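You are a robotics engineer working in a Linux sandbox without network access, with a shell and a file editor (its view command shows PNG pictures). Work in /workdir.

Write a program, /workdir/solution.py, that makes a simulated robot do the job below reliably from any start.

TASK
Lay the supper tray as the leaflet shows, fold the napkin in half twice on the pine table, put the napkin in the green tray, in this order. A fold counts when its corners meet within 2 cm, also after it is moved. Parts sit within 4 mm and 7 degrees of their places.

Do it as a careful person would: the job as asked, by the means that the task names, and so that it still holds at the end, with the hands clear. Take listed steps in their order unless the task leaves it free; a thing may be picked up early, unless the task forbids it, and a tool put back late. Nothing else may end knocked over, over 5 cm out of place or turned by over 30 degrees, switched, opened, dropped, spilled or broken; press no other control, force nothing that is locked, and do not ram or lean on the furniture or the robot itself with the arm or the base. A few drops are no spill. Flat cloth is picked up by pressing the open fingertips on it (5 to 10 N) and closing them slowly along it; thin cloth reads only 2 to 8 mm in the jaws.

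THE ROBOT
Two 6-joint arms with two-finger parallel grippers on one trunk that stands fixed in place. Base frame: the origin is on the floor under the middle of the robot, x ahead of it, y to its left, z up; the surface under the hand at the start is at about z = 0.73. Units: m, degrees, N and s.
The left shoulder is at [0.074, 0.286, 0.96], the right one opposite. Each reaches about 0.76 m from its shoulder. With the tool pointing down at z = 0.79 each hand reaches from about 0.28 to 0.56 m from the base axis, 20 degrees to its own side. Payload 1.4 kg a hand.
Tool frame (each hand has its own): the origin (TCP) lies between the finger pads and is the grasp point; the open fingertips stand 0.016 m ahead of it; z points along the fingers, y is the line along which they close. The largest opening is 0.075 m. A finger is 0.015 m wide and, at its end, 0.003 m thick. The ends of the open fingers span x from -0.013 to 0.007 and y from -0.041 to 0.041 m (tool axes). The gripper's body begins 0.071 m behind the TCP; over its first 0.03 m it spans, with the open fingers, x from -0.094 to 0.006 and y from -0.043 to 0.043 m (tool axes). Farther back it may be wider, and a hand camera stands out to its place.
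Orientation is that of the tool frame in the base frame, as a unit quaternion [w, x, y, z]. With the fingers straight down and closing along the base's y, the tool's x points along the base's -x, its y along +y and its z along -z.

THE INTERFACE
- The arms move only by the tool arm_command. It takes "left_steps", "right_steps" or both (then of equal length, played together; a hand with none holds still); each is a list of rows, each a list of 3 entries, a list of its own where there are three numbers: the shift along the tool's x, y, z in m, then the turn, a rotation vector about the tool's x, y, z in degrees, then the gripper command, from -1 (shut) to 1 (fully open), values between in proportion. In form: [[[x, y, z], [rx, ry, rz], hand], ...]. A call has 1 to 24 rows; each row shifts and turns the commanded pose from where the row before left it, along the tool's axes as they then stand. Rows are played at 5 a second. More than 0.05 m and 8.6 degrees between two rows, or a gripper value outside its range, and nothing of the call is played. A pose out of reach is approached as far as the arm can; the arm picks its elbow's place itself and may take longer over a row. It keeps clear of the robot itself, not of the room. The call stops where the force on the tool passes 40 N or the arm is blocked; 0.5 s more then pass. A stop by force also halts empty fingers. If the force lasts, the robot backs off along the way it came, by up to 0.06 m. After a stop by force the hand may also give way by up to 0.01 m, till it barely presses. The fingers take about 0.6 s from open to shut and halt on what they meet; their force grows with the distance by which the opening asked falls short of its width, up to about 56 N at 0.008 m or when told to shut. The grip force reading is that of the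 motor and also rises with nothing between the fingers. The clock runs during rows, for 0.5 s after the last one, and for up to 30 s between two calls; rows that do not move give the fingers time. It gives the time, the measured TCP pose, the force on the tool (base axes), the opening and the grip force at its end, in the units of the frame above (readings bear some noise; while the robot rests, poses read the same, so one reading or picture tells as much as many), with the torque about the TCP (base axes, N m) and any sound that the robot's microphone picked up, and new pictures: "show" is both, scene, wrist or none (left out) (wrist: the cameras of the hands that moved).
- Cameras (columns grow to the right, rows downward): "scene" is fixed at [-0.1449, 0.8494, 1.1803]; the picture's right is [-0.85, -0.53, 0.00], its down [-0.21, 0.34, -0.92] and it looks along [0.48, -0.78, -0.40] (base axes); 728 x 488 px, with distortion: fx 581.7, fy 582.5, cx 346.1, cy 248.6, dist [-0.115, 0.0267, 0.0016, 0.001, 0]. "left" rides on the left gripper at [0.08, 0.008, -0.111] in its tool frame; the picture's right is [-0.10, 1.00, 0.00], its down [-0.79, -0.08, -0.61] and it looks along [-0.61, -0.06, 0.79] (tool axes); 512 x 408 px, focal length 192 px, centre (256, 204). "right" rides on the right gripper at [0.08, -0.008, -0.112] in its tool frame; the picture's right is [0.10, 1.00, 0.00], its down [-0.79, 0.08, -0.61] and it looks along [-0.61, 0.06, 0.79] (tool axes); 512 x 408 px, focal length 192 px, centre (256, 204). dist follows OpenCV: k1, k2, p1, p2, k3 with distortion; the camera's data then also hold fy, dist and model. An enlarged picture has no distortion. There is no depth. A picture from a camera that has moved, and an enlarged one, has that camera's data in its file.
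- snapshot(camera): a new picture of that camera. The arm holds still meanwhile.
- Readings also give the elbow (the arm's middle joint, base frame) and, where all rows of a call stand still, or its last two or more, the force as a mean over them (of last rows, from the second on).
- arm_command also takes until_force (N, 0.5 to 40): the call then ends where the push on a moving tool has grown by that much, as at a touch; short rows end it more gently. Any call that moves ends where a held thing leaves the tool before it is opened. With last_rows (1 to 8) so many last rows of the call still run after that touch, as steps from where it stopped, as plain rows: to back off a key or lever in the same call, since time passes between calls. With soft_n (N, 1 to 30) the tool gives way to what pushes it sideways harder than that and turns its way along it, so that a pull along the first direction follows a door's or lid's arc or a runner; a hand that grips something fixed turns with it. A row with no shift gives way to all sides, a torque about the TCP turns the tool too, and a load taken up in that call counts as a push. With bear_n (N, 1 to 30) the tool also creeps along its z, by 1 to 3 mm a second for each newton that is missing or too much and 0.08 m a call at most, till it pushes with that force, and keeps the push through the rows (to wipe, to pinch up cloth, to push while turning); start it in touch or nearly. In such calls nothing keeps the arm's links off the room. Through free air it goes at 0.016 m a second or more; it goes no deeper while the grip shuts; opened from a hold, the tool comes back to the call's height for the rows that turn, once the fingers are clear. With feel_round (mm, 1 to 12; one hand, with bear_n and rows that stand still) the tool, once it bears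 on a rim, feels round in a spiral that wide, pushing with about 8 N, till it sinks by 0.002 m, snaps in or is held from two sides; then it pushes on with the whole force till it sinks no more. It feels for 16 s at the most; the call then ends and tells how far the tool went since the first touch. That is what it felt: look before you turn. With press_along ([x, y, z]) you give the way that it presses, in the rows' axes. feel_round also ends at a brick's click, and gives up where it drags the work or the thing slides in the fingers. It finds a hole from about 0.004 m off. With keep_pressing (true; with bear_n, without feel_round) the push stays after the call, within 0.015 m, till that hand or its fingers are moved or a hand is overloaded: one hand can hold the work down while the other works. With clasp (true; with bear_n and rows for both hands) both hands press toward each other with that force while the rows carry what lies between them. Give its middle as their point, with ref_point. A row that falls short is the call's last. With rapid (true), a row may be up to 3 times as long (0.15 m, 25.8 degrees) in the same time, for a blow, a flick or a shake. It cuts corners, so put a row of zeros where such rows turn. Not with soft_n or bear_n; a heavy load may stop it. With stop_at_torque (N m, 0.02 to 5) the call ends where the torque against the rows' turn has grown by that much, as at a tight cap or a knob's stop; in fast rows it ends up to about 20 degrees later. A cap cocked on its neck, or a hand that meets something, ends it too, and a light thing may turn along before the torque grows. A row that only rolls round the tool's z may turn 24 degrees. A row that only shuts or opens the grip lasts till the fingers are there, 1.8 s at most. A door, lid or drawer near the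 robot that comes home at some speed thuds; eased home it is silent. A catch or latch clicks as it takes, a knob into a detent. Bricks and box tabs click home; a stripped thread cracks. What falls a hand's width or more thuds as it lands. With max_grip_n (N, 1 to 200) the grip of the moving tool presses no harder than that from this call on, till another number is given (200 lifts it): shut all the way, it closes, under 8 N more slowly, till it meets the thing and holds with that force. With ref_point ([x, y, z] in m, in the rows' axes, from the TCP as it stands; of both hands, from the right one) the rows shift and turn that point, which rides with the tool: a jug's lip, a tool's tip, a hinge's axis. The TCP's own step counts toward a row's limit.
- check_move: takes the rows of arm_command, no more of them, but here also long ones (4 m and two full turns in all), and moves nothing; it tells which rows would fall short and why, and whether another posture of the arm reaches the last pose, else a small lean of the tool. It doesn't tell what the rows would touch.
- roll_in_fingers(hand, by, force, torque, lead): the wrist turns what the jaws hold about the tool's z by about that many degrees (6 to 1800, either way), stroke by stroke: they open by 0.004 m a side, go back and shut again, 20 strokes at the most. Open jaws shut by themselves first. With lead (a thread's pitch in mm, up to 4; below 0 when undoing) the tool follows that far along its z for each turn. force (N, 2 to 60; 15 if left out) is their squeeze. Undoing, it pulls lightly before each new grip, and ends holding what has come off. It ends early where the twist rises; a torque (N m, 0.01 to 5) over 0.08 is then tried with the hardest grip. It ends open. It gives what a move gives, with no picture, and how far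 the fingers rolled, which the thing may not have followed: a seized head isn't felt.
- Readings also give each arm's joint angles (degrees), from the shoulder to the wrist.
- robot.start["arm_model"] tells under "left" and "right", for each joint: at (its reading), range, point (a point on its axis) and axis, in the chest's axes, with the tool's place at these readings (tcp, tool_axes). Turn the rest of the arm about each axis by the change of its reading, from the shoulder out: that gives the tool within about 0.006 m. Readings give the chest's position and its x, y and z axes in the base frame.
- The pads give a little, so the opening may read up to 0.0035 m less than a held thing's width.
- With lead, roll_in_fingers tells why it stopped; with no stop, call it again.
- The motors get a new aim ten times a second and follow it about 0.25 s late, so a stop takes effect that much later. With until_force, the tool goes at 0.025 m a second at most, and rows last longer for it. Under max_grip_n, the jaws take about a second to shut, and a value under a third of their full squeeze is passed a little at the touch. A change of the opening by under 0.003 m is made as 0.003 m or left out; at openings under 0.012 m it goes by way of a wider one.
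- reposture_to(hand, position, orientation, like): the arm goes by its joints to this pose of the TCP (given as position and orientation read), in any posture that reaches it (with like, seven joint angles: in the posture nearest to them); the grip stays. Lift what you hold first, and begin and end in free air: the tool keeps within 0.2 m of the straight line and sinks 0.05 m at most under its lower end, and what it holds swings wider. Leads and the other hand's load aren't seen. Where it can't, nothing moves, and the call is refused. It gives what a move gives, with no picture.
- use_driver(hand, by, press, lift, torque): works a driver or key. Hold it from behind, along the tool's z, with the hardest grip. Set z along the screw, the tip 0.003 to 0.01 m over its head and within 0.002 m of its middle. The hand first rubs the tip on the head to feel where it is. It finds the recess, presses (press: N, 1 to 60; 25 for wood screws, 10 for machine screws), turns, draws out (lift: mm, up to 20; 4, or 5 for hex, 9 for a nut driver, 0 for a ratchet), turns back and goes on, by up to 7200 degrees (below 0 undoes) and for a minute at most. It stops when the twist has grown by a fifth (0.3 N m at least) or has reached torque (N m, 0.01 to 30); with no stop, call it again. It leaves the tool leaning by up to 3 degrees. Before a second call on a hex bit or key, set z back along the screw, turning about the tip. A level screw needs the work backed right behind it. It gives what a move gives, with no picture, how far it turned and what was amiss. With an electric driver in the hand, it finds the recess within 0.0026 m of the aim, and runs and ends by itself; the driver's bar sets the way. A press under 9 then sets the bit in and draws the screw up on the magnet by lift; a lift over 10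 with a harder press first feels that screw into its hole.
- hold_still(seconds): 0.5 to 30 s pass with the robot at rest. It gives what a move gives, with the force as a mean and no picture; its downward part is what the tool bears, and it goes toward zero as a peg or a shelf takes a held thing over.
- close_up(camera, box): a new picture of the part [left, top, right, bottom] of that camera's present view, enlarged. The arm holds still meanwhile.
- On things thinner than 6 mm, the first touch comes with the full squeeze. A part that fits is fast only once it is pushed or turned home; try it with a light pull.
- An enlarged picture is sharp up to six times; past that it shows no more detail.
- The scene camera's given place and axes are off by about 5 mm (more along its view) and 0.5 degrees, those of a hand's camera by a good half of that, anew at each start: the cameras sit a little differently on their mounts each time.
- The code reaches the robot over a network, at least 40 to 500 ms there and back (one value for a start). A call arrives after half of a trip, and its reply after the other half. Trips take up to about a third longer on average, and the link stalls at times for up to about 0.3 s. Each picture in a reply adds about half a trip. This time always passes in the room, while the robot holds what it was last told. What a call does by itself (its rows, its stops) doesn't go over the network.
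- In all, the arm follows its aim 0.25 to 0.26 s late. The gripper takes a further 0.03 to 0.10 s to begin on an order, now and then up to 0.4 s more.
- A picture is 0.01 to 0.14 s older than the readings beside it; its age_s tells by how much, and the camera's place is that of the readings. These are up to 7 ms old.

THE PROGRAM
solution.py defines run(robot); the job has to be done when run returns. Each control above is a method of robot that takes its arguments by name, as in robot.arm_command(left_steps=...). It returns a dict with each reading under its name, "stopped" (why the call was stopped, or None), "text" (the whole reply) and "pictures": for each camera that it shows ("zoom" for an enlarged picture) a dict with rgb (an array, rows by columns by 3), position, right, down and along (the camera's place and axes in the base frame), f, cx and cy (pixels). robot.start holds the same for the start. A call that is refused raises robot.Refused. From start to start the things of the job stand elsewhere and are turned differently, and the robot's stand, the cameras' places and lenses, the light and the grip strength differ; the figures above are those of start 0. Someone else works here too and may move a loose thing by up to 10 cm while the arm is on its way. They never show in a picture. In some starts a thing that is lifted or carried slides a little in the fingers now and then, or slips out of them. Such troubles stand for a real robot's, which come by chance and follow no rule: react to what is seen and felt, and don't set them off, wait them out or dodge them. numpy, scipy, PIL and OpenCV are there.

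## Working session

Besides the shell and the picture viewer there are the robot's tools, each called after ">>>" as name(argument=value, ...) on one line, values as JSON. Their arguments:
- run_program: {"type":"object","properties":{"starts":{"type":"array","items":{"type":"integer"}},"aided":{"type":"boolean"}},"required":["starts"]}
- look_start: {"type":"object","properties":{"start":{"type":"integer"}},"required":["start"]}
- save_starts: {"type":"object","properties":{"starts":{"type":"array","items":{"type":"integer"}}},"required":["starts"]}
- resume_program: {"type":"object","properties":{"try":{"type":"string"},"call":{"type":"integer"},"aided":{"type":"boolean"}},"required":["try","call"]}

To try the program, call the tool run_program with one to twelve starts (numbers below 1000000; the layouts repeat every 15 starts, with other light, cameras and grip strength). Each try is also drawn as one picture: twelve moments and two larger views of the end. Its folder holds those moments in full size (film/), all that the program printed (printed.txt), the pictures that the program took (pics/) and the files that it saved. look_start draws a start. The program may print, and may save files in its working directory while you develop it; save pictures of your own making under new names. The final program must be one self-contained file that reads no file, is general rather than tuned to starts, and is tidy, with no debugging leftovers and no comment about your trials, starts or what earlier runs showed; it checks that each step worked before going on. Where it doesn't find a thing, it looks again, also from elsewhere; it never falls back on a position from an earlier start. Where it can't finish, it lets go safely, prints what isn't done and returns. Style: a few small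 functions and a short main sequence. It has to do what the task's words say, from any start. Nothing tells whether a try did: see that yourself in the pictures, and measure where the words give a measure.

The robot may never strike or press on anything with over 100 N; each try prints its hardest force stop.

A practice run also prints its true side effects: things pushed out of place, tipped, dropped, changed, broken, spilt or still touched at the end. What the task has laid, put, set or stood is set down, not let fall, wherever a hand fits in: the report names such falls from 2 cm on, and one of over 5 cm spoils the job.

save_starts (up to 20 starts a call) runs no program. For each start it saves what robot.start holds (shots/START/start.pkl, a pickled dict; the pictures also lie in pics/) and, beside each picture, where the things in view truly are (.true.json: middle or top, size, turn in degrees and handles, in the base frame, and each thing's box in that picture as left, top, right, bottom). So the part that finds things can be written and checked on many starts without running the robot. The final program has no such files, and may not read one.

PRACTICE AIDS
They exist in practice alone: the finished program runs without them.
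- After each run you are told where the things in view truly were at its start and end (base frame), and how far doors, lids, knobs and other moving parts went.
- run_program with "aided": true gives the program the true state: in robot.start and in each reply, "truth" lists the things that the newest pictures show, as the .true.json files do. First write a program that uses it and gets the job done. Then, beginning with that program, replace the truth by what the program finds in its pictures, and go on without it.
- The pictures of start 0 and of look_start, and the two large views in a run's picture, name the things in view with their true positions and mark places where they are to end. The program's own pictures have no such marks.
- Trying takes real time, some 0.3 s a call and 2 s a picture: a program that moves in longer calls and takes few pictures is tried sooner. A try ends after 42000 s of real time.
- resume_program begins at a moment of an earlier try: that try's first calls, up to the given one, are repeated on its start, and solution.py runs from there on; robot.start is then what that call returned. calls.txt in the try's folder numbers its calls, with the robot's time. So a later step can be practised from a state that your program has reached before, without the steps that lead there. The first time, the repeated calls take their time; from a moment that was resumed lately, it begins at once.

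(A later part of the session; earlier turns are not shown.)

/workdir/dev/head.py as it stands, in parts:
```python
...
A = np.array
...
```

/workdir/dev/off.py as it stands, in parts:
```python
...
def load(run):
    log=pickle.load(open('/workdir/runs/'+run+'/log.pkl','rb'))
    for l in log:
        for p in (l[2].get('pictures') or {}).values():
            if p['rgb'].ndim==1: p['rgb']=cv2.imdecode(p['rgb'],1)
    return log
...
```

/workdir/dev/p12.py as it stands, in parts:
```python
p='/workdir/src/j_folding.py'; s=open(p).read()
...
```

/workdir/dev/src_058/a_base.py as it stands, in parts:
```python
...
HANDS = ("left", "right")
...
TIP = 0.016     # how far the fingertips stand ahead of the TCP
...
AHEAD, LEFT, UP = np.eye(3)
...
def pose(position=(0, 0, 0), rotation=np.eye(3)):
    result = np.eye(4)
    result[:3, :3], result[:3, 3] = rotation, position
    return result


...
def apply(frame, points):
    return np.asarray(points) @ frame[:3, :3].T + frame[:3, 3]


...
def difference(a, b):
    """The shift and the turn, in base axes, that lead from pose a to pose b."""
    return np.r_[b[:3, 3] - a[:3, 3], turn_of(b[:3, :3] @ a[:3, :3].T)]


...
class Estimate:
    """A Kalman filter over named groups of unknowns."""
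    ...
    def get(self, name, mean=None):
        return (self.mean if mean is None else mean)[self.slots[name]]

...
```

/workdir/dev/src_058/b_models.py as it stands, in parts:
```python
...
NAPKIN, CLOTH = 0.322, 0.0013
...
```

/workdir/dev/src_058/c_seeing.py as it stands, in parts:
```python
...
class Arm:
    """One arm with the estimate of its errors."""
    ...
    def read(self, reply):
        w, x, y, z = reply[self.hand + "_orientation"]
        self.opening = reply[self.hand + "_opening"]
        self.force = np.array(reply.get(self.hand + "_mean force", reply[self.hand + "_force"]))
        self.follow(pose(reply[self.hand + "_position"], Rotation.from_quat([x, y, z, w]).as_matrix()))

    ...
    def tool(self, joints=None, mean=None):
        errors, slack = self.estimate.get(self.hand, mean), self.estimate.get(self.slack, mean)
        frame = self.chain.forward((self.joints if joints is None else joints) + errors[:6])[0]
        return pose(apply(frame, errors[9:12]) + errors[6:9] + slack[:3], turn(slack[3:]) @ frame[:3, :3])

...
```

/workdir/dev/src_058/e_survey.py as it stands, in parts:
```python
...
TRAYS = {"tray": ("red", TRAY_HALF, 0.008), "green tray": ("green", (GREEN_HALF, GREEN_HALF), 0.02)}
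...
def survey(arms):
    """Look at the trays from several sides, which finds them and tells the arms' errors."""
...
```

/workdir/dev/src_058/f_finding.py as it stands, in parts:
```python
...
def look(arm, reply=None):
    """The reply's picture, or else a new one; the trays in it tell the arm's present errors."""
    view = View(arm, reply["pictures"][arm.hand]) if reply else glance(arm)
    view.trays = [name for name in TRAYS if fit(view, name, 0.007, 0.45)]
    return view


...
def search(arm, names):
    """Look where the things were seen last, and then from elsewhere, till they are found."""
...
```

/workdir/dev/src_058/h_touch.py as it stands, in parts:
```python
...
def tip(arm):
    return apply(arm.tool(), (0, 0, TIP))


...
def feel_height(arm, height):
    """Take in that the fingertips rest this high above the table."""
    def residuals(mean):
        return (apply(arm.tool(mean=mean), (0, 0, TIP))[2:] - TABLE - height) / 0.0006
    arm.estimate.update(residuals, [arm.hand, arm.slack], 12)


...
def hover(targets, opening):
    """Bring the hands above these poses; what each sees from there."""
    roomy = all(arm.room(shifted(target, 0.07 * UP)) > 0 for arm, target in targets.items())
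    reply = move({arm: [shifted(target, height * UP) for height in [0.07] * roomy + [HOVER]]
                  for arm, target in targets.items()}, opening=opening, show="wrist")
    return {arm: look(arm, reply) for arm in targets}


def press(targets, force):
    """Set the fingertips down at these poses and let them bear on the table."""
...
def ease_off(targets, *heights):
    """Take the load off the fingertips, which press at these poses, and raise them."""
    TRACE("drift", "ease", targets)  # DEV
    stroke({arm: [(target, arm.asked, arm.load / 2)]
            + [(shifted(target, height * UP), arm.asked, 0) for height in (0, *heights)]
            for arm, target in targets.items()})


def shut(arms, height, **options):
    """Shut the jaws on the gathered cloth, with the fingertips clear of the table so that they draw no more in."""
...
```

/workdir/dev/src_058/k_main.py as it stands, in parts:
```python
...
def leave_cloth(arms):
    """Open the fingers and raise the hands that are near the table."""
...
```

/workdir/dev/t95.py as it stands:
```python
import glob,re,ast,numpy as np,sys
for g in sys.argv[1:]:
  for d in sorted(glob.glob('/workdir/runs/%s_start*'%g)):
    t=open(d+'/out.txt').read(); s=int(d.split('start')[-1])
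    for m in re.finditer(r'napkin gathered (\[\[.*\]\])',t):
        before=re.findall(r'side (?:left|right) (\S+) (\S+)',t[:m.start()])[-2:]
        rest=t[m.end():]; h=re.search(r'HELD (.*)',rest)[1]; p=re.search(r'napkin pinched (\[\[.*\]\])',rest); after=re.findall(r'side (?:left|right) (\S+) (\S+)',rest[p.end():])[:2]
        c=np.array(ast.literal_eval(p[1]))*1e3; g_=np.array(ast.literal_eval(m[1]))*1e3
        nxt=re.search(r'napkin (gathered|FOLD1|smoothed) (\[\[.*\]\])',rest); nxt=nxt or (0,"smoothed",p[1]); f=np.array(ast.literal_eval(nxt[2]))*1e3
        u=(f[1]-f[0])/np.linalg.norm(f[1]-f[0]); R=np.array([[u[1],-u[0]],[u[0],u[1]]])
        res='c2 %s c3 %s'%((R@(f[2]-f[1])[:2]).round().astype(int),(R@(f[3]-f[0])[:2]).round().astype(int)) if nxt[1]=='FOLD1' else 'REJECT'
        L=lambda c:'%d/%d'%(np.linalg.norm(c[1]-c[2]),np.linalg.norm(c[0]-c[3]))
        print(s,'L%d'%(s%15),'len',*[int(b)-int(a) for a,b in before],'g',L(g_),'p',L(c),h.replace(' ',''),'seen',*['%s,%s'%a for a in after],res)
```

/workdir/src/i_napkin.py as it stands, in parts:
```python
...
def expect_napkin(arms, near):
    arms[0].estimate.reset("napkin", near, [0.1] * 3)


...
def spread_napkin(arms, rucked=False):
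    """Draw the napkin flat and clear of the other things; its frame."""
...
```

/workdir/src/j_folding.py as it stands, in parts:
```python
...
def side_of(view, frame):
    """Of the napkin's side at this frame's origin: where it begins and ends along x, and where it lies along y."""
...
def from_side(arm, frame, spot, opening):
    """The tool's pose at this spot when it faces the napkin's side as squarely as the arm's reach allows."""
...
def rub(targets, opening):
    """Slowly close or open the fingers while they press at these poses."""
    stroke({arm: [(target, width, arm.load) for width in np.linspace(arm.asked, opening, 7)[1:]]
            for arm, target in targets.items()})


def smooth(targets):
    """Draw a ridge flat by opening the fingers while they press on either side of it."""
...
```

```bash
cd /workdir && cat src/c_seeing.py | sed -n 1,140p
```

```text
# ---------------------------------------------------------------- seeing

class Arm:
    """One arm with the estimate of its errors."""

    # Joint offsets, shift of the base, shift of the tool, shift and turn of the camera.
    SIGMA = np.r_[np.radians([0.5, 1, 1, 4, 3, 4]), [0.02] * 3, [0.006] * 3, [0.003] * 3, [0.005] * 3]
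    # What those leave unexplained; it changes as the joints move.
    SLACK = np.array([0.0012] * 3 + [0.004] * 3)

    def __init__(self, robot, hand, estimate):
        start = robot.start
        self.robot, self.hand, self.estimate, self.slack = robot, hand, estimate, hand + " slack"
        self.chain = Chain(start["arm_model"][hand], np.array(start["chest position"]))
        self.joints, self.side = self.chain.home, 1 if hand == "left" else -1
        estimate.reset(hand, 0.0, self.SIGMA)
        estimate.reset(self.slack, 0.0, self.SLACK)
        self.read(start)
        self.aim, self.asked, self.load = self.reading, self.opening, 0.0
        self.mount = np.linalg.inv(self.reading) @ camera_reading(start["pictures"][hand])
        self.gains = colour_gains(start["pictures"][hand]["rgb"])
        self.anchor()

    def anchor(self):
        """Take in that the fingertips lie within some millimetres of their reading."""
        def residuals(mean):
            return (self.tool(mean=mean) - self.reading)[:3, 3] / 0.007
        self.estimate.update(residuals, [self.hand], 9)

    def read(self, reply):
        w, x, y, z = reply[self.hand + "_orientation"]
        self.opening = reply[self.hand + "_opening"]
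        self.force = np.array(reply.get(self.hand + "_mean force", reply[self.hand + "_force"]))
        self.follow(pose(reply[self.hand + "_position"], Rotation.from_quat([x, y, z, w]).as_matrix()))

    def follow(self, reading):
        joints = self.chain.inverse(reading, self.joints)[0]
        kept = np.exp(-np.linalg.norm(joints - self.joints))
        self.estimate.fade(self.slack, kept, self.SLACK * np.sqrt(1 - kept ** 2))
        self.reading, self.joints = reading, joints

    def tool(self, joints=None, mean=None):
        errors, slack = self.estimate.get(self.hand, mean), self.estimate.get(self.slack, mean)
        frame = self.chain.forward((self.joints if joints is None else joints) + errors[:6])[0]
        return pose(apply(frame, errors[9:12]) + errors[6:9] + slack[:3], turn(slack[3:]) @ frame[:3, :3])

    def camera_in_tool(self, mean=None):
        errors = self.estimate.get(self.hand, mean)
        return pose(self.mount[:3, 3] + errors[12:15], turn(errors[15:]) @ self.mount[:3, :3])

    def joints_for(self, target):
        """The joint readings at which the tool truly has this pose, and the distance left over."""
        errors, slack = self.estimate.get(self.hand), self.estimate.get(self.slack)
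        rotation = turn(-slack[3:]) @ target[:3, :3]
        position = target[:3, 3] - slack[:3] - errors[6:9] - rotation @ errors[9:12]
        joints, miss = self.chain.inverse(pose(position, rotation), self.chain.home)
        return joints - errors[:6], miss

    def reading_for(self, target):
        joints = self.joints_for(target)[0]
        return self.chain.forward(joints)[0] @ np.linalg.inv(self.tool(joints)) @ target

    def bend(self, joints):
        """The elbow's angle, less a margin for how far the wrist truly lies from where it reads."""
        shift = np.r_[self.estimate.get(self.hand)[6:9], 0, 0, 0]
        change = np.linalg.pinv(self.chain.forward(joints)[1])[2] @ shift
        return joints[2] + min(0.75 * change, -0.5 * change)

    def room(self, target):
        """Degrees left to the nearest joint limit, or to a stretched elbow; below 0 out of reach."""
        joints, miss = self.joints_for(target)
        if miss > 1e-3:
            return -90.0
        low, high = self.chain.limits.T
        return np.degrees(min(*(joints - low), *(high - joints), 2 * (self.bend(joints) - STRETCHED)))

    def nearer(self, target, by):
        return shifted(target, by * unit((self.chain.points[0] - target[:3, 3]) * (1, 1, 0)))

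    def check_reach(self, target):
        if self.room(target) < 0 and self.room(self.nearer(target, 0.012)) < 0:
            raise Failed("a pose is out of reach")

    def drawn_in(self, reading):
        """This reading, or one nearer to the shoulder if it would stretch the elbow."""
        for _ in range(20):
            if self.bend(self.chain.inverse(reading, self.joints)[0]) > STRETCHED - 0.02:
                break
            reading = self.nearer(reading, 0.004)
        return reading


def camera_reading(picture):
    axes = np.c_[picture["right"], picture["down"], picture["along"]]
    return pose(picture["position"], turn(turn_of(axes)))


def hues(rgb):
    """How far each pixel tends to yellow rather than blue, and to red rather than green."""
    r, g, b = np.moveaxis(np.log(rgb + 6), -1, 0)
    return g - b, r - 1.45 * g + 0.45 * b


def colour_gains(rgb):
    """The gains that take a camera's colour cast and dimness out of a picture of the pine table."""
    rgb, gains = cv2.blur(np.float32(rgb), (3, 3)), np.ones(3)
    for _ in range(3):
        warm, tint = hues(rgb * gains)
        woody = (rgb[..., 0] > 45) & (rgb[..., 0] < 250) & (np.abs(tint - PINE_TINT) < 0.17) & (warm > 0.25)
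        if woody.mean() > 0.02:
            excess = np.median(warm[woody]) - PINE_WARMTH
            gains *= np.exp([PINE_TINT - np.median(tint[woody]) - 0.45 * excess, 0, excess])
            gains *= max(1, PINE_LIGHT / np.median(rgb[woody, 1])) / gains[1]
    return np.float32(gains)


class View:
    """A picture from a hand's camera. It is to be used before that hand moves on."""

    def __init__(self, arm, picture):
        arm.follow(camera_reading(picture) @ np.linalg.inv(arm.mount))
        self.arm, self.f, self.centre = arm, picture["f"], np.array([picture["cx"], picture["cy"]]) - 0.5
        self.rgb = cv2.GaussianBlur(picture["rgb"] * arm.gains, (0, 0), 0.7)

    def camera(self, mean=None):
        return self.arm.tool(mean=mean) @ self.arm.camera_in_tool(mean)

    def pixels(self, points, camera=None):
        local = apply(np.linalg.inv(self.camera() if camera is None else camera), points)
        return self.f * local[..., :2] / np.maximum(local[..., 2:], 1e-3) + self.centre

    def on_plane(self, pixels, z):
        camera = self.camera()
        rays = np.c_[(pixels - self.centre) / self.f, np.ones(len(pixels))] @ camera[:3, :3].T
        return camera[:3, 3] + rays * (z - camera[2, 3]) / np.minimum(rays[:, 2:], -1e-3)

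    def open_pixels(self):
        """1 where the hand's own gripper doesn't hide the room."""
        mask = np.ones(self.rgb.shape[:2], np.float32)
        for piece in gripper_pieces(self.arm.opening):
```

```bash
cd /workdir/dev && cat e23.py | head -70; python3 t95.py 036 038 042 | cut -c1-200
```

```text
def corners_now(r):
    return A(r.T['napkin']['own_corners'])[:, 0] * 1e3
def pinch_test(r, arms, frame, line, narrow, height, tag):
    wide, force, inset = 0.053, 9, 0.016
    sides = {arm: frame @ pose((line, arm.side * NAPKIN / 2, 0)) for arm in arms}
    spots = {arm: apply(side, (0, -arm.side * inset, CLOTH)) for arm, side in sides.items()}
    axes = {arm: reaching(arm, [spot, spot + HOVER * UP], [frame[:3, :3] @ pointing(-arm.side * yaw, tilt) for yaw in (90, 82, 74) for tilt in range(5, 36, 5)], wide) for arm, spot in spots.items()}
    targets = {}; widths = {}
    for arm, view in hover({arm: tips_at(spots[arm], axes[arm]) for arm in arms}, wide).items():
        near, far, edge = side_of(view, sides[arm]); widths[arm] = far - near
        x = far - (NAPKIN / 2 - line) + 0.0015 if tag != 'again' else far - (NAPKIN / 2 - line) + 0.006
        sides[arm] = sides[arm] @ pose((x, edge, 0))
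        targets[arm] = tips_at(apply(sides[arm], (0, -arm.side * inset, CLOTH)), axes[arm])
    c0 = corners_now(r)
    press(targets, force)
    for arm in arms: feel_height(arm, CLOTH)
    rub(targets, narrow)
    c1 = corners_now(r)
    ease_off(targets, height / 2 + 0.001, height + 0.002)
    if max(abs(tip(arm)[2] - TABLE - height) for arm in arms) > 0.0015:
        steer({arm: shifted(arm.tool(), (TABLE + height - tip(arm)[2]) * UP) for arm in arms})
    c2 = corners_now(r); out = {}
    for arm in arms:
        TRACE('tips', arm); z0 = tip(arm); t0 = r.hold_still(seconds=0.5)['t']
        rep = grip([arm], 0.0, 3 if narrow > 0.02 else 2, show='wrist'); z1 = tip(arm); TRACE('tips', arm)
        try: far = side_of(look(arm, rep), pose(tip(arm) + arm.side * inset * frame[:3, 1], frame[:3, :3]))[1]
        except Failed: far = 0
        out[arm] = (rep['t'] - t0, (z0[2] - TABLE) * 1e3, (z1[2] - TABLE) * 1e3, (z1[0] - z0[0]) * 1e3, arm.opening * 1e3, (far - (NAPKIN / 2 - line)) * 1e3, widths[arm] * 1e3)
    c3 = corners_now(r)
    for arm, (f, n) in zip(arms, ((1, 2), (0, 3))):
        print('PINCH', tag, round(narrow * 1e3), round(height * 1e3), arm.hand[0], round(line * 1e3), 'dt %.1f z %.1f %.1f dx %.1f o %.1f far %.0f w %.0f' % out[arm], '| far %d %d %d near %d %d %d' % (c1[f] - c0[f], c2[f] - c1[f], c3[f] - c2[f], c1[n] - c0[n], c2[n] - c1[n], c3[n] - c2[n]))
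    grip(arms, 0.016)
    press(targets, force)
    rub(targets, 0.066)
    c4 = corners_now(r)
    ease_off(targets, 0.01, 0.03, HOVER)
    c5 = corners_now(r)
    print('FLAT', tag, *['%d %d' % (c4[f] - c4[n] - c0[f] + c0[n], c5[f] - c5[n] - c0[f] + c0[n]) for f, n in ((1, 2), (0, 3))])
def main(r):
    estimate = Estimate(); arms = [Arm(r, hand, estimate) for hand in HANDS]; r.arms = arms
    survey(arms)
    expect_napkin(arms, sum(estimate.get(name)[:3] for name in TRAYS) / 2 + 0.12 * AHEAD)
    frame = spread_napkin(arms)
    V = [(0.016, 0.006), (0.016, 0.01), (0.022, 0.01)]
    k = int(abs(r.start['pictures']['scene']['f']) * 1000) % 3
    for i, line in enumerate((-0.0604, 0, 0.0604)):
        try:
            pinch_test(r, arms, frame, line, *V[(i + k) % 3], 'new')
            if i == 1: pinch_test(r, arms, frame, line, *V[1], 'again')
        except Failed as e:
            print('PINCH failed', e); leave_cloth(arms)
180 L0 len 322 320 g 289/289 p 289/283 [2.1,2.1][5.6,4.9] seen -147,145 -143,140 c2 [-3  8] c3 [-2  7]
181 L1 len 320 322 g 290/286 p 286/283 [1.6,1.6][7.3,6.9] seen -146,143 -144,141 c2 [-5  5] c3 [-5  8]
182 L2 len 319 324 g 292/283 p 286/280 [1.7,2.0][8.2,5.2] seen -146,138 -147,140 c2 [-10   8] c3 [-5 11]
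184 L4 len 329 325 g 290/287 p 284/279 [1.9,1.9][7.5,6.1] seen -154,139 -148,138 c2 [-7  7] c3 [-5 15]
185 L5 len 318 321 g 290/290 p 288/281 [1.9,1.6][7.4,9.6] seen -144,138 -144,136 c2 [-3  5] c3 [-5  9]
186 L6 len 322 316 g 288/279 p 284/278 [2.0,1.8][6.5,10.3] seen -143,137 -146,138 c2 [0 4] c3 [-3  6]
187 L7 len 322 320 g 289/294 p 287/281 [1.7,1.7][7.2,5.1] seen -147,144 -144,138 c2 [-2  0] c3 [-8  7]
188 L8 len 320 322 g 289/290 p 280/281 [1.9,1.9][8.8,7.0] seen -154,126 -145,139 REJECT
188 L8 len 314 319 g 285/289 p 289/281 [0.0,1.9][8.6,7.1] seen -149,142 -145,138 REJECT
189 L9 len 316 322 g 286/291 p 287/281 [1.9,1.9][8.6,3.6] seen -146,138 -143,138 c2 [-3  4] c3 [-6 11]
190 L10 len 320 321 g 287/293 p 283/276 [1.6,1.6][5.7,7.6] seen -117,150 -138,132 c2 [-38  26] c3 [ 1 29]
191 L11 len 324 323 g 291/292 p 288/283 [1.8,1.8][8.0,5.6] seen -144,142 -145,140 c2 [-5  5] c3 [-7  8]
196 L1 len 324 319 g 288/287 p 286/281 [1.7,2.0][7.5,9.5] seen -144,146 -144,140 REJECT
196 L1 len 320 313 g 287/279 p 284/281 [1.7,1.7][6.6,10.5] seen -144,144 -144,140 c2 [-3  4] c3 [-4  7]
197 L2 len 319 321 g 285/286 p 283/278 [1.7,1.7][10.3,11.4] seen -146,140 -146,140 c2 [0 1] c3 [-39   7]
198 L3 len 321 319 g 289/285 p 286/282 [1.7,1.7][8.8,8.2] seen -143,143 -144,141 REJECT
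198 L3 len 320 313 g 290/281 p 287/279 [1.7,1.7][8.7,11.3] seen -144,142 -143,140 c2 [-3  5] c3 [-18  29]
199 L4 len 326 322 g 286/290 p 278/281 [1.7,2.0][8.8,8.2] seen -149,141 -147,139 c2 [-17  32] c3 [ 0 41]
200 L5 len 319 320 g 295/287 p 285/282 [1.6,1.8][12.9,8.6] seen -143,137 -143,137 REJECT
200 L5 len 312 314 g 290/289 p 289/280 [1.6,1.6][12.4,9.3] seen -145,139 -140,138 c2 [-7  7] c3 [-6  9]
201 L6 len 319 310 g 288/276 p 284/252 [1.8,2.1][7.8,11.6] seen -142,137 -130,138 c2 [2 1] c3 [-15   1]
203 L8 len 318 322 g 291/290 p 286/281 [2.0,1.6][11.0,12.4] seen -143,141 -143,138 c2 [-4  6] c3 [-6  9]
205 L10 len 318 323 g 286/293 p 269/279 [1.9,1.6][11.6,12.2] seen -84,132 -144,132 REJECT
205 L10 len 312 312 g 283/274 p 285/275 [1.6,1.8][5.6,8.7] seen -72,133 -141,132 c2 [-3  6] c3 [-9  7]
207 L12 len 318 322 g 287/288 p 286/281 [1.8,1.8][6.4,9.4] seen -147,145 -145,141 c2 [-2  6] c3 [-5  7]
208 L13 len 316 322 g 288/293 p 287/283 [1.6,2.0][10.9,9.0] seen -145,143 -143,141 REJECT
208 L13 len 320 316 g 291/287 p 287/280 [1.6,1.6][10.8,11.8] seen -144,144 -144,139 c2 [-4  5] c3 [-4 10]
209 L14 len 324 321 g 289/290 p 287/281 [1.8,1.8][9.4,11.9] seen -147,146 -145,138 c2 [-5  6] c3 [-2  8]
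210 L0 len 324 325 g 291/289 p 287/280 [1.7,1.7][10.7,13.2] seen -145,145 -141,142 c2 [-7  8] c3 [-2 11]
211 L1 len 322 320 g 288/290 p 286/279 [1.6,2.0][10.2,11.8] seen -145,143 -145,140 c2 [-3  7] c3 [-2  7]
212 L2 len 324 318 g 286/289 p 284/282 [1.7,1.7][13.1,10.8] seen -151,141 -145,142 c2 [-6  1] c3 [-1 13]
213 L3 len 320 318 g 290/286 p 283/278 [1.5,1.9][11.6,10.4] seen -144,141 -144,139 c2 [-7  7] c3 [-5  8]
214 L4 len 316 318 g 282/288 p 281/282 [2.0,1.7][6.9,13.6] seen -159,139 -145,136 c2 [-13  20] c3 [ 0 25]
216 L6 len 319 310 g 290/266 p 286/237 [1.5,2.3][6.6,11.4] seen -65,135 -129,123 REJECT
216 L6 len 321 312 g 288/273 p 284/242 [1.9,1.9][9.4,5.8] seen -141,139 -127,132 REJECT
216 L6 len 311 322 g 276/286 p 284/265 [1.9,1.9][6.2,9.9] seen -137,138 -139,138 c2 [-4  9] c3 [-7 12]
218 L8 len 320 322 g 289/289 p 289/282 [1.8,1.8][11.8,10.2] seen -146,142 -145,139 c2 [-3  6] c3 [-1  7]
219 L9 len 321 321 g 288/287 p 285/281 [1.9,1.8][7.5,11.3] seen -144,142 -143,139 c2 [-2  6] c3 [-1  7]
220 L10 len 318 319 g 288/289 p 284/275 [1.9,1.7][9.5,9.4] seen -84,148 -137,130 REJECT
220 L10 len 315 315 g 288/289 p 285/271 [1.9,1.9][14.0,9.8] seen -89,135 -138,132 REJECT
220 L10 len 315 317 g 287/284 p 274/278 [1.9,1.7][7.8,10.8] seen -80,135 -142,137 c2 [-7 14] c3 [-8 30]
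223 L13 len 317 321 g 287/287 p 285/282 [1.6,1.6][11.7,11.1] seen -144,142 -144,139 c2 [-4  6] c3 [-4  6]
227 L2 len 317 322 g 285/291 p 283/276 [1.8,1.8][12.5,11.1] seen -145,140 -148,141 c2 [-5  7] c3 [-6 10]
229 L4 len 320 326 g 287/294 p 282/280 [1.9,1.9][8.3,11.6] seen -152,142 -148,139 REJECT
229 L4 len 324 323 g 285/289 p 282/281 [1.8,1.7][9.7,12.1] seen -152,143 -147,141 c2 [-2  4] c3 [-4  8]
```

```bash
cd /workdir/runs && for s in 058_start250 058_start235 042_start220 036_start190; do echo == $s; awk '/NOTE strip/{f=1} f{print} /napkin pinched/{if(f)exit}' $s/out.txt | grep -v '^   fit' | cut -c1-170 | grep -v '^#' ; done
```

```text
== 058_start250
   NOTE strip [ 0.186 -0.134] 12
   reaching left 0 -4.09
   reaching left 6 0.76
   reaching right 1 0.79
   side left -163 154
   reaching left 7 0.12
   side right -159 162
   reaching right 2 0.82
   NOTE above [ 2. -1.  5.] [ 1. -0.  2.]
   drift press [-2.1  0.7  3.2][0.6 0.9 0.4] [ 0.9 -0.4  2.2][-0.1  0.1 -0.4]
  napkin gathered [[0.698, -0.257, 0.731], [0.714, 0.066, 0.731], [0.426, 0.087, 0.731], [0.411, -0.236, 0.731]] 0.748 0.93
   drift ease [-2.3 -0.6  0.5][-0.   0.8  0.1] [-1.  -0.6  0.2][-0.3  0.5 -0.3]
   steer [-1.4 -0.8 -2.6] [ 0.4 -0.2  0.2]
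   HELD [1.7, 1.7] [6.9, 10.6]
  napkin pinched [[0.695, -0.259, 0.731], [0.719, 0.063, 0.731], [0.435, 0.09, 0.731], [0.415, -0.231, 0.731]] 0.751 0.91
== 058_start235
   NOTE strip [ 0.187 -0.14 ] 12
   reaching left 7 0.88
   reaching right 2 0.7
   side left -157 153
   reaching left 7 0.88
   side right -157 159
   reaching right 3 0.7
   NOTE above [-3. -1. -3.]
   drift press [-2.5 -0.1  3. ][ 0.5  0.7 -0.2]
  napkin smoothed [[0.724, -0.247, 0.731], [0.717, 0.075, 0.731], [0.4, 0.076, 0.731], [0.403, -0.245, 0.731]] 0.733 1.0
   drift ease [ 2.2 -0.5  2.5][-0.2 -0.3  0.3]
   corners [[719, 86], [402, 83], [407, -244], [726, -241]] [1, 1, 1, 1]
  napkin seen [[0.725, -0.246, 0.731], [0.715, 0.077, 0.731], [0.398, 0.075, 0.731], [0.402, -0.245, 0.731]] 0.733 1.0
   NOTE spread [-4. -3. -1.] gain 2 slack 1 [0, 2] 
   reaching left 29 1
   reaching right 1 1
   NOTE above [-1. -0.  2.] [ 3. -2.  5.]
   drift press [ 0.7 -3.1  3.6][-0.2 -0.5 -0.2] [ 1.3 -0.5  2.2][-0.2 -0.1 -0.1]
   drift ease [0.2 5.1 3.7][ 0.7 -0.3  0.5] [12.1 -0.5  2.9][ 0.5 -2.5  0. ]
   corners [[726, 77], [407, 88], [400, -239], [719, -248]] [1, 1, 1, 1]
  napkin seen [[0.718, -0.254, 0.731], [0.722, 0.069, 0.731], [0.402, 0.08, 0.731], [0.396, -0.242, 0.731]] 0.732 1.0
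   NOTE spread [-3. -1.  1.] gain 3 slack 1 [0, 2] 
Trying again: the napkin does not lie flat under the hands
   corners [[726, 77], [407, 86], [400, -239], [719, -248]] [1, 1, 1, 1]
  napkin seen [[0.718, -0.254, 0.731], [0.722, 0.069, 0.731], [0.402, 0.08, 0.731], [0.396, -0.242, 0.731]] 0.732 1.0
   NOTE spread [-3. -1.  1.] gain 2 slack 1 [0, 2] 
   NOTE strip [ 0.187 -0.14 ] 12
   reaching left 7 0.82
   reaching right 2 0.81
   side left -160 158
   reaching left 7 0.86
   side right -158 160
   reaching right 2 0.77
   NOTE above [-1.  0.  3.] [-0. -2.  4.]
   drift press [1.6 1.3 2.9][0.1 0.2 0.6] [-1.1 -0.8  2.8][-0.5  0.5 -0.2]
  napkin gathered [[0.703, -0.253, 0.731], [0.705, 0.07, 0.731], [0.416, 0.079, 0.731], [0.413, -0.245, 0.731]] 0.746 0.93
   drift ease [ 0.3 -0.5  0.2][-0.   0.8  0.3] [-0.6 -0.8  0.4][-0.5  0.4 -0.2]
   steer [1.7 0.6 2.3] [ 0.7 -0.1 -0.1]
   HELD [1.6, 1.6] [13.3, 13.0]
  napkin pinched [[0.698, -0.256, 0.731], [0.707, 0.068, 0.731], [0.42, 0.079, 0.731], [0.417, -0.244, 0.731]] 0.749 0.91
== 042_start220
   NOTE strip [ 0.186 -0.136] 12
   reaching left 13 0.9
   reaching right 12 0.86
   side left -164 154
   side right -160 159
   drift press [-0.2  0.4  2.3][-0.   0.3  0.4] [-0.2 -0.4  4.1][-0.2  0.3 -0.1]
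  napkin gathered [[0.722, -0.247, 0.731], [0.717, 0.076, 0.731], [0.429, 0.075, 0.731], [0.433, -0.247, 0.731]] 0.745 0.92
   drift ease [-1.1 -1.6 -0.3][-0.2  0.5  0.3] [-1.6  0.6  1. ][ 0.   0.7 -0.4]
   steer [1.4 0.8 1. ] [-0.8 -0.8 -2.3]
   HELD [1.9, 1.7] [9.5, 9.4]
  napkin pinched [[0.714, -0.252, 0.731], [0.725, 0.071, 0.731], [0.441, 0.078, 0.731], [0.439, -0.242, 0.731]] 0.75 0.9
== 036_start190
   NOTE strip [ 0.185 -0.134] 12
   reaching left 12 0.82
   reaching right 5 0.76
   side left -157 147
   corners [[724, 88], [419, 92], [409, -237], [728, -235]] [1, 1, 1, 1]
  napkin seen [[0.728, -0.242, 0.731], [0.718, 0.078, 0.731], [0.415, 0.084, 0.731], [0.406, -0.24, 0.731]] 0.745 1.0
   NOTE spread [ 1. -8.  0.] gain 7 slack 5 [1, 3] 
   reaching left 0 1
   reaching right 4 1
   drift press [ 2.2 -0.7  4.7][-0.4 -0.6 -0.1] [ 1.5 -0.2  4.4][ 0.   0.  -0.1]
   drift ease [8.7 5.7 5.2][ 0.4 -1.6  0.3] [1.2 8.8 4.9][ 0.8 -0.2  1. ]
   corners [[729, 86], [406, 77], [417, -244], [736, -241]] [1, 1, 1, 1]
  napkin seen [[0.736, -0.246, 0.731], [0.725, 0.076, 0.731], [0.403, 0.069, 0.731], [0.414, -0.247, 0.731]] 0.733 1.0
   NOTE spread [-2. -2. -1.] gain 1 slack 1 [0, 2] 
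Trying again: the napkin does not lie flat under the hands
   corners [[729, 86], [406, 77], [417, -244], [736, -239]] [1, 1, 1, 1]
  napkin seen [[0.736, -0.246, 0.731], [0.725, 0.076, 0.731], [0.403, 0.069, 0.731], [0.414, -0.247, 0.731]] 0.733 1.0
   NOTE spread [-2. -2. -1.] gain 1 slack 1 [0, 2] 
   NOTE strip [ 0.185 -0.134] 12
   reaching left 12 1
   reaching right 11 0.87
   side left -167 153
   side right -159 162
   drift press [-1.8 -1.5  2.4][0.3 0.5 0.1] [1.3 2.3 4. ][-0.1 -0.4 -0.3]
  napkin gathered [[0.72, -0.246, 0.731], [0.707, 0.077, 0.731], [0.42, 0.073, 0.731], [0.427, -0.247, 0.731]] 0.745 0.95
   drift ease [-1.4 -1.1  0.4][-0.3  0.5  0.2] [-1.7  2.1  0.4][ 0.3  0.4 -0.3]
   steer [-0.7  0.5 -1.4] [-0.   0.4 -1.1]
   HELD [1.6, 1.6] [5.7, 7.6]
  napkin pinched [[0.712, -0.252, 0.731], [0.715, 0.072, 0.731], [0.432, 0.081, 0.731], [0.436, -0.24, 0.731]] 0.753 0.9
```

```bash
cd /workdir/dev && cat top.py | head -30; grep -n "NOTE spread\|corners" ../runs/058_start250/out.txt | cut -c1-150
```

```text
"""top.py cols scale run:i,j,.. -> rectified overview pictures (x up, y left)"""
from off import *
VERB[0]=False
ims=[];lab=[]
for a in sys.argv[3:]:
    run,idx=a.split(':'); log=load(run.replace('_','_start'))
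    for i in map(int,idx.split(',')):
        arms=at_call(log,min(i+1,len(log)-1)); P=log[i][2]['pictures']; e=arms['left'].estimate
        x0=e.get('tray')[0]-.1; y0=(e.get('tray')[1]+e.get('green tray')[1])/2
        G=np.stack(np.meshgrid(np.arange(x0+.56,x0,-.001),np.arange(y0+.31,y0-.37,-.001),indexing='ij'),-1); G=np.dstack([G,np.full(G.shape[:2],TABLE)])
        out=np.zeros(G.shape,np.float32); have=np.zeros(G.shape[:2],bool)
        for h in ('right','left'):
            if h not in P: continue
            v=View(arms[h],P[h]); px=v.pixels(G); ok=sample(v.open_pixels(),px)>.99
            use=ok&(~have|(G[...,1]>y0)); out[use]=sample(P[h]['rgb']*arms[h].gains,px)[use]; have|=ok
        ims.append(np.uint8(np.clip(out[...,::-1],0,255))); lab.append('%s:%d'%(run.split('_')[1],i))
cv2.imwrite('/workdir/dev/m1.jpg',mont(ims,int(sys.argv[1]),float(sys.argv[2]),lab))
255:   corners [[702, 106], [395, 133], [360, -183], [672, -221]] [1, 0, 1, 1]
257:   NOTE spread [ 30. -41.   5.] gain 170 slack 8 [0, 2] 
273:   corners [[731, 79], [411, 94], [399, -233], [717, -248]] [1, 1, 1, 1]
275:   NOTE spread [-4. -5.  2.] gain 7 slack 0 [0, 2] 
465:   corners [[731, 79], [411, 94], [397, -233], [717, -248]] [1, 1, 1, 1]
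467:   NOTE spread [-4. -5.  3.] gain 7 slack -1 [0, 2] 
522:   corners [[616, 27], [445, 5], [512, -319], [671, -296]] [1, 1, 1, 1]
636:   corners [[637, -108], [468, -140], [511, -300], [665, -271]] [1, 1, 1, 1]
```

```bash
cd /workdir/dev && cat > t105.py <<'EOF'
import glob,re,ast,numpy as np,sys
R={0:[],1:[]}
for g in ['034','035','036','038','042','058']:
  for d in sorted(glob.glob('/workdir/runs/%s_start*'%g)):
    try: t=open(d+'/out.txt').read()
    except: continue
    s=int(d.split('start')[-1])
    for m in re.finditer(r'napkin gathered (\[\[.*\]\])',t):
        before=np.array(re.findall(r'side (?:left|right) (\S+) (\S+)',t[:m.start()])[-2:],float)
        rest=t[m.end():]; p=re.search(r'napkin pinched (\[\[.*\]\])',rest)
        if not p: continue
        after=np.array(re.findall(r'side (?:left|right) (\S+) (\S+)',rest[p.end():])[:2],float)
        if len(after)<2: continue
        for h in (0,1):
            if 275<after[h,1]-after[h,0]<298 and before[h,1]-before[h,0]>314: R[h].append((s%15,before[h].mean(),after[h].mean()))
for h in (0,1):
    a=np.array(R[h]); print('hand',h,len(a),'hover mid',a[:,1].mean().round(1),a[:,1].std().round(1),'post mid',a[:,2].mean().round(1),a[:,2].std().round(1),'corr',np.corrcoef(a[:,1],a[:,2])[0,1].round(2),np.polyfit(a[:,1],a[:,2],1).round(2))
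    for L in range(15):
        b=a[a[:,0]==L]
        if len(b): print('  L',L,b[:,1].tolist(),b[:,2].tolist())
EOF
python3 t105.py; sed -n '/^def look/,/^def /p' ../src/f_finding.py; awk '/NOTE strip/{f=1} f{print} /napkin pinched/{if(f)exit}' ../runs/058_start250/out.txt | grep '^   fit' | cut -c1-170
```

```text
hand 0 58 hover mid -3.4 2.5 post mid -2.2 2.3 corr 0.34 [ 0.32 -1.13]
  L 0 [-2.5, -3.0, -3.0, -3.0] [-1.0, -2.0, -1.0, 0.0]
  L 1 [-3.5, -4.0, -3.0, -4.0, -4.0] [-2.0, -1.5, 1.0, 0.0, -1.0]
  L 2 [-4.0, -6.5, -4.5, -6.0, -6.5, -6.5, -3.5] [-3.0, -4.0, -3.0, -5.0, -2.5, -3.0, -4.5]
  L 3 [-5.0, -3.0, -3.5, -3.0, -3.0] [-0.5, 0.5, 0.0, -1.0, -1.5]
  L 4 [0.5, -10.0, -10.5, -12.0, -3.0, -2.0, -0.5] [-2.5, -4.5, -7.5, -4.0, -5.0, -4.5, -5.5]
  L 5 [-3.0, -3.5, -4.0] [-3.0, -3.0, -3.0]
  L 6 [-1.0, -3.0, -4.5, -1.5] [-3.5, -3.0, -2.5, -1.0]
  L 7 [-4.0, -3.0] [-1.0, -1.5]
  L 8 [-2.0, -3.0, -1.0, -1.0] [0.0, -14.0, -1.0, -2.0]
  L 9 [-6.0, -2.0, -2.5, -7.5] [-2.0, -4.0, -1.0, -4.0]
  L 11 [0.0, -3.0, -2.0] [0.0, -2.0, -1.0]
  L 12 [2.0, -1.0, -2.5] [0.0, -1.0, 0.0]
  L 13 [-2.0, -3.0, -2.0, -3.0, -3.5] [-2.0, -1.5, -1.0, 0.0, -1.0]
  L 14 [-1.5, -1.0] [-1.0, -0.5]
hand 1 71 hover mid 1.5 1.7 post mid -2.5 1.2 corr 0.07 [ 0.05 -2.54]
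  L 0 [2.0, 2.0, 1.0, 3.5] [-1.0, 0.0, -1.5, 0.5]
  L 1 [0.5, 3.0, 1.5, 2.0] [-3.0, -1.5, -2.0, -2.5]
  L 2 [0.5, -1.0, -0.5, 1.0, 4.0, -3.5] [-2.5, -3.5, -3.0, -1.5, -3.5, -4.0]
  L 3 [3.5, 0.0, 1.5, 2.0] [-1.5, -1.0, -1.5, -2.5]
  L 4 [3.0, 2.0, 0.5, 5.0, 8.0, 5.0, 2.5, 2.0, 1.5] [-1.0, -4.0, -5.0, -4.0, -4.5, -4.5, -3.0, -4.5, -4.5]
  L 5 [1.0, 1.0, 0.5, 1.0, 1.5, 0.0, 1.0] [-1.0, -1.5, -2.5, -0.5, -4.0, -3.0, -2.0]
  L 6 [0.0, 4.0, 1.0, -1.5, -2.0, -0.5, 1.0] [-4.0, -0.5, 0.0, -1.5, -2.5, -2.5, -2.0]
  L 7 [2.0, 2.0] [-1.5, -3.0]
  L 8 [3.0, 1.0, 0.5, 1.0, 2.0] [-2.0, -3.0, -3.5, -2.5, -3.0]
  L 9 [0.0, 1.0, 2.5, 1.5] [-2.5, -2.5, -2.0, -1.0]
  L 10 [-2.5, 0.5, 1.0] [-6.0, -2.5, -1.5]
  L 11 [4.0, 2.0, 2.5] [-2.0, -1.5, -2.5]
  L 12 [3.0, 3.5, 2.0, 2.0, 3.0, 2.5] [-3.0, -3.5, -3.0, -3.0, -2.0, -3.0]
  L 13 [2.0, 1.5, 1.0, 0.0, 1.5] [-2.0, -2.5, -1.0, -2.5, -2.5]
  L 14 [1.0, 0.5] [-3.0, -3.5]
def look(arm, reply=None):
    """The reply's picture, or else a new one; the trays in it tell the arm's present errors."""
    view = View(arm, reply["pictures"][arm.hand]) if reply else glance(arm)
    view.trays = [name for name in TRAYS if fit(view, name, 0.007, 0.45)]
    return view


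def measure(arm, name, frame, least=0.77):
   fit l tray 38 38 31 0.24 arm [-0.3  0.7 -0.2] [-0.1  0.  -0.1] at [ 0.3885 -0.3817  0.7301] [0.  0.  0.2]
   fit l green tray 13 13 13 0.21 arm [-0.2 -0.6  0.5] [-0.  -0.1 -0.1] at [0.4138 0.2026 0.73  ] [-0.   0.  -2.2]
   fit r tray 19 18 18 0.19 arm [-0.8 -1.1 -0.2] [-0.  0.  0.] at [ 0.3885 -0.3817  0.7301] [0.  0.  0.2]
```

```bash
cd /workdir/dev
cat > e34.py <<'EOF'
def corners_now(r):
    return A(r.T['napkin']['own_corners'])[:, 0] * 1e3
def pinch_test(r, arms, frame, line, wide, off):
    force, inset = 9, 0.016
    sides = {arm: frame @ pose((line, arm.side * NAPKIN / 2, 0)) for arm in arms}
    targets = {arm: from_side(arm, frame, apply(sides[arm], (0, -arm.side * inset, CLOTH)), wide) for arm in arms}
    widths = {}; seen = {}
    for arm, view in hover(targets, wide).items():
        near, far, edge = side_of(view, sides[arm]); widths[arm] = far - near
        x = far - (NAPKIN / 2 - line) + 0.003 if line > 0.01 else near + (NAPKIN / 2 + line) if line < -0.01 else (near + far) / 2 + 0.0015
        seen[arm] = x
        targets[arm] = from_side(arm, frame, apply(sides[arm], (x + off, edge - arm.side * inset, CLOTH)), wide)
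    c0 = corners_now(r)
    press(targets, force)
    drift = {arm: (difference(targets[arm], arm.tool())[:3] + np.cross(difference(targets[arm], arm.tool())[3:], TIP * targets[arm][:3, 2])) @ frame[:3, 0] for arm in arms}
    for arm in arms: feel_height(arm, CLOTH)
    rub(targets, wide - 0.031)
    c1 = corners_now(r)
    ease_off(targets, 0.005, 0.011)
    reply = shut(arms, 0.009, show='wrist')
    c3 = corners_now(r)
    for arm, (f, n) in zip(arms, ((1, 2), (0, 3))):
        near, far, _ = side_of(look(arm, reply), pose(tip(arm) + arm.side * inset * frame[:3, 1], frame[:3, :3]))
        print('PINCH w %d off %d drift %.1f' % (round(wide * 1e3), round(off * 1e3), drift[arm] * 1e3), arm.hand[0], 'line', round(line * 1e3), 'o %.1f far %.0f near %.0f w %.0f' % (arm.opening * 1e3, (far - (NAPKIN / 2 - line)) * 1e3, (-near - (NAPKIN / 2 + line)) * 1e3, widths[arm] * 1e3), '| far %d %d near %d %d' % (c1[f] - c0[f], c3[f] - c1[f], c1[n] - c0[n], c3[n] - c1[n]))
    smooth(targets)
def main(r):
    estimate = Estimate(); arms = [Arm(r, hand, estimate) for hand in HANDS]; r.arms = arms
    survey(arms)
    expect_napkin(arms, sum(estimate.get(name)[:3] for name in TRAYS) / 2 + 0.12 * AHEAD)
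    frame = spread_napkin(arms)
    k = ORDER[min(ORDER, key=lambda p: np.linalg.norm(np.subtract(p, r.T['green tray']['centre'][:2] + r.T['supper tray']['centre'][:2])))]
    offs = [-7, 7, -5, 5, -9, 9]
    for i, line in enumerate((0, -0.0604, 0.0604)):
        try:
            pinch_test(r, arms, frame, line, (0.053, 0.058)[k % 2], offs[(k // 2 + 2 * i + i % 2) % 6] / 1e3)
        except Failed as e:
            print('PINCH failed', e); leave_cloth(arms)
EOF
ls ../shots | head -30 | tr '\n' ' '; cat tr.py; cat build.py
```

```text
0 1 10 11 12 13 14 15 16 17 18 19 2 3 4 5 6 60 67 68 7 75 8 82 83 9 import json,sys,pickle,numpy as np
for s in map(int,sys.argv[1:]):
    th={}
    for c in ('scene','right','left'):
        for t in json.load(open(f'shots/{s}/pics/000_{c}.true.json'))['things']:
            th[(t['name'],tuple(t.get('centre',t.get('top'))))]=t
    d=pickle.load(open(f'shots/{s}/start.pkl','rb'))
    print('---',s,d['left_position'],d['right_position'],d['chest position'],'cam',d['pictures']['scene']['position'],d['pictures']['scene']['f'],d['pictures']['left']['f'],d['pictures']['right']['f'],d['pictures']['left']['rgb'].shape)
    for (n,c),t in sorted(th.items()):
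        print('  ',n,c,{k:v for k,v in t.items() if k not in('name','centre','top','box','own_corners','foot_top_z')})
"""build.py final | build.py a.py+b.py+.. [RUN:CALL ...] -> solution.py ; RUN:CALL embeds the state after that call (resume(r) restores it)"""
import sys,glob,pickle,zlib,base64,numpy as np
src=''.join(open(f).read() for f in sorted(glob.glob('/workdir/src/*.py')))
a=sys.argv[1:]
if a==['final']: out=''.join(l for l in src.splitlines(True) if not l.rstrip().endswith('# DEV')).rstrip()+'\n'
else:
    out=src+open('/workdir/dev/head.py').read(); B={}
    for x in a[1:]:
        run,call=x.split(':'); log=pickle.load(open('/workdir/runs/%s/log.pkl'%run.replace('_','_start'),'rb')); call=int(call)
        s={k:v for k,v in log[0][2].items() if k not in('truth','text')}
        s['pictures']={c:{**p,'rgb':np.zeros_like(p['rgb'])} for c,p in s['pictures'].items()}
        T={}
        for e in log[:call+1]:
            for t in e[2].get('truth') or []: T[t['name']]=t
        r=[e[2] for e in log[:call+1] if 'left_position' in e[2]][-1]
        B[int(run.split('_')[1])]=(list(r['left_position'])+list(r['right_position']),base64.b64encode(zlib.compress(pickle.dumps((s,log[call+1][3],T)))).decode())
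    out+='\nBLOBS=%r\n'%B
    if a: out+=''.join(open('/workdir/dev/'+f).read() for f in a[0].split('+'))
compile(out,'solution.py','exec'); open('/workdir/solution.py','w').write(out); print(len(out.splitlines()),'lines')
```

```bash
cd /workdir && python3 - <<'EOF'
import json
O={}
for k,s in enumerate([0,1,3,7,8,9,11,12,13,14,2,10]):
    th={}
    for c in ('scene','right','left'):
        for t in json.load(open(f'shots/{s}/pics/000_{c}.true.json'))['things']: th[t['name']]=t
    O[tuple(th['green tray']['centre'][:2]+th['supper tray']['centre'][:2])]=k
open('dev/e34.py','a').write('ORDER=%r\n'%O)
EOF
python3 dev/build.py e34.py
```

```text
1943 lines
```

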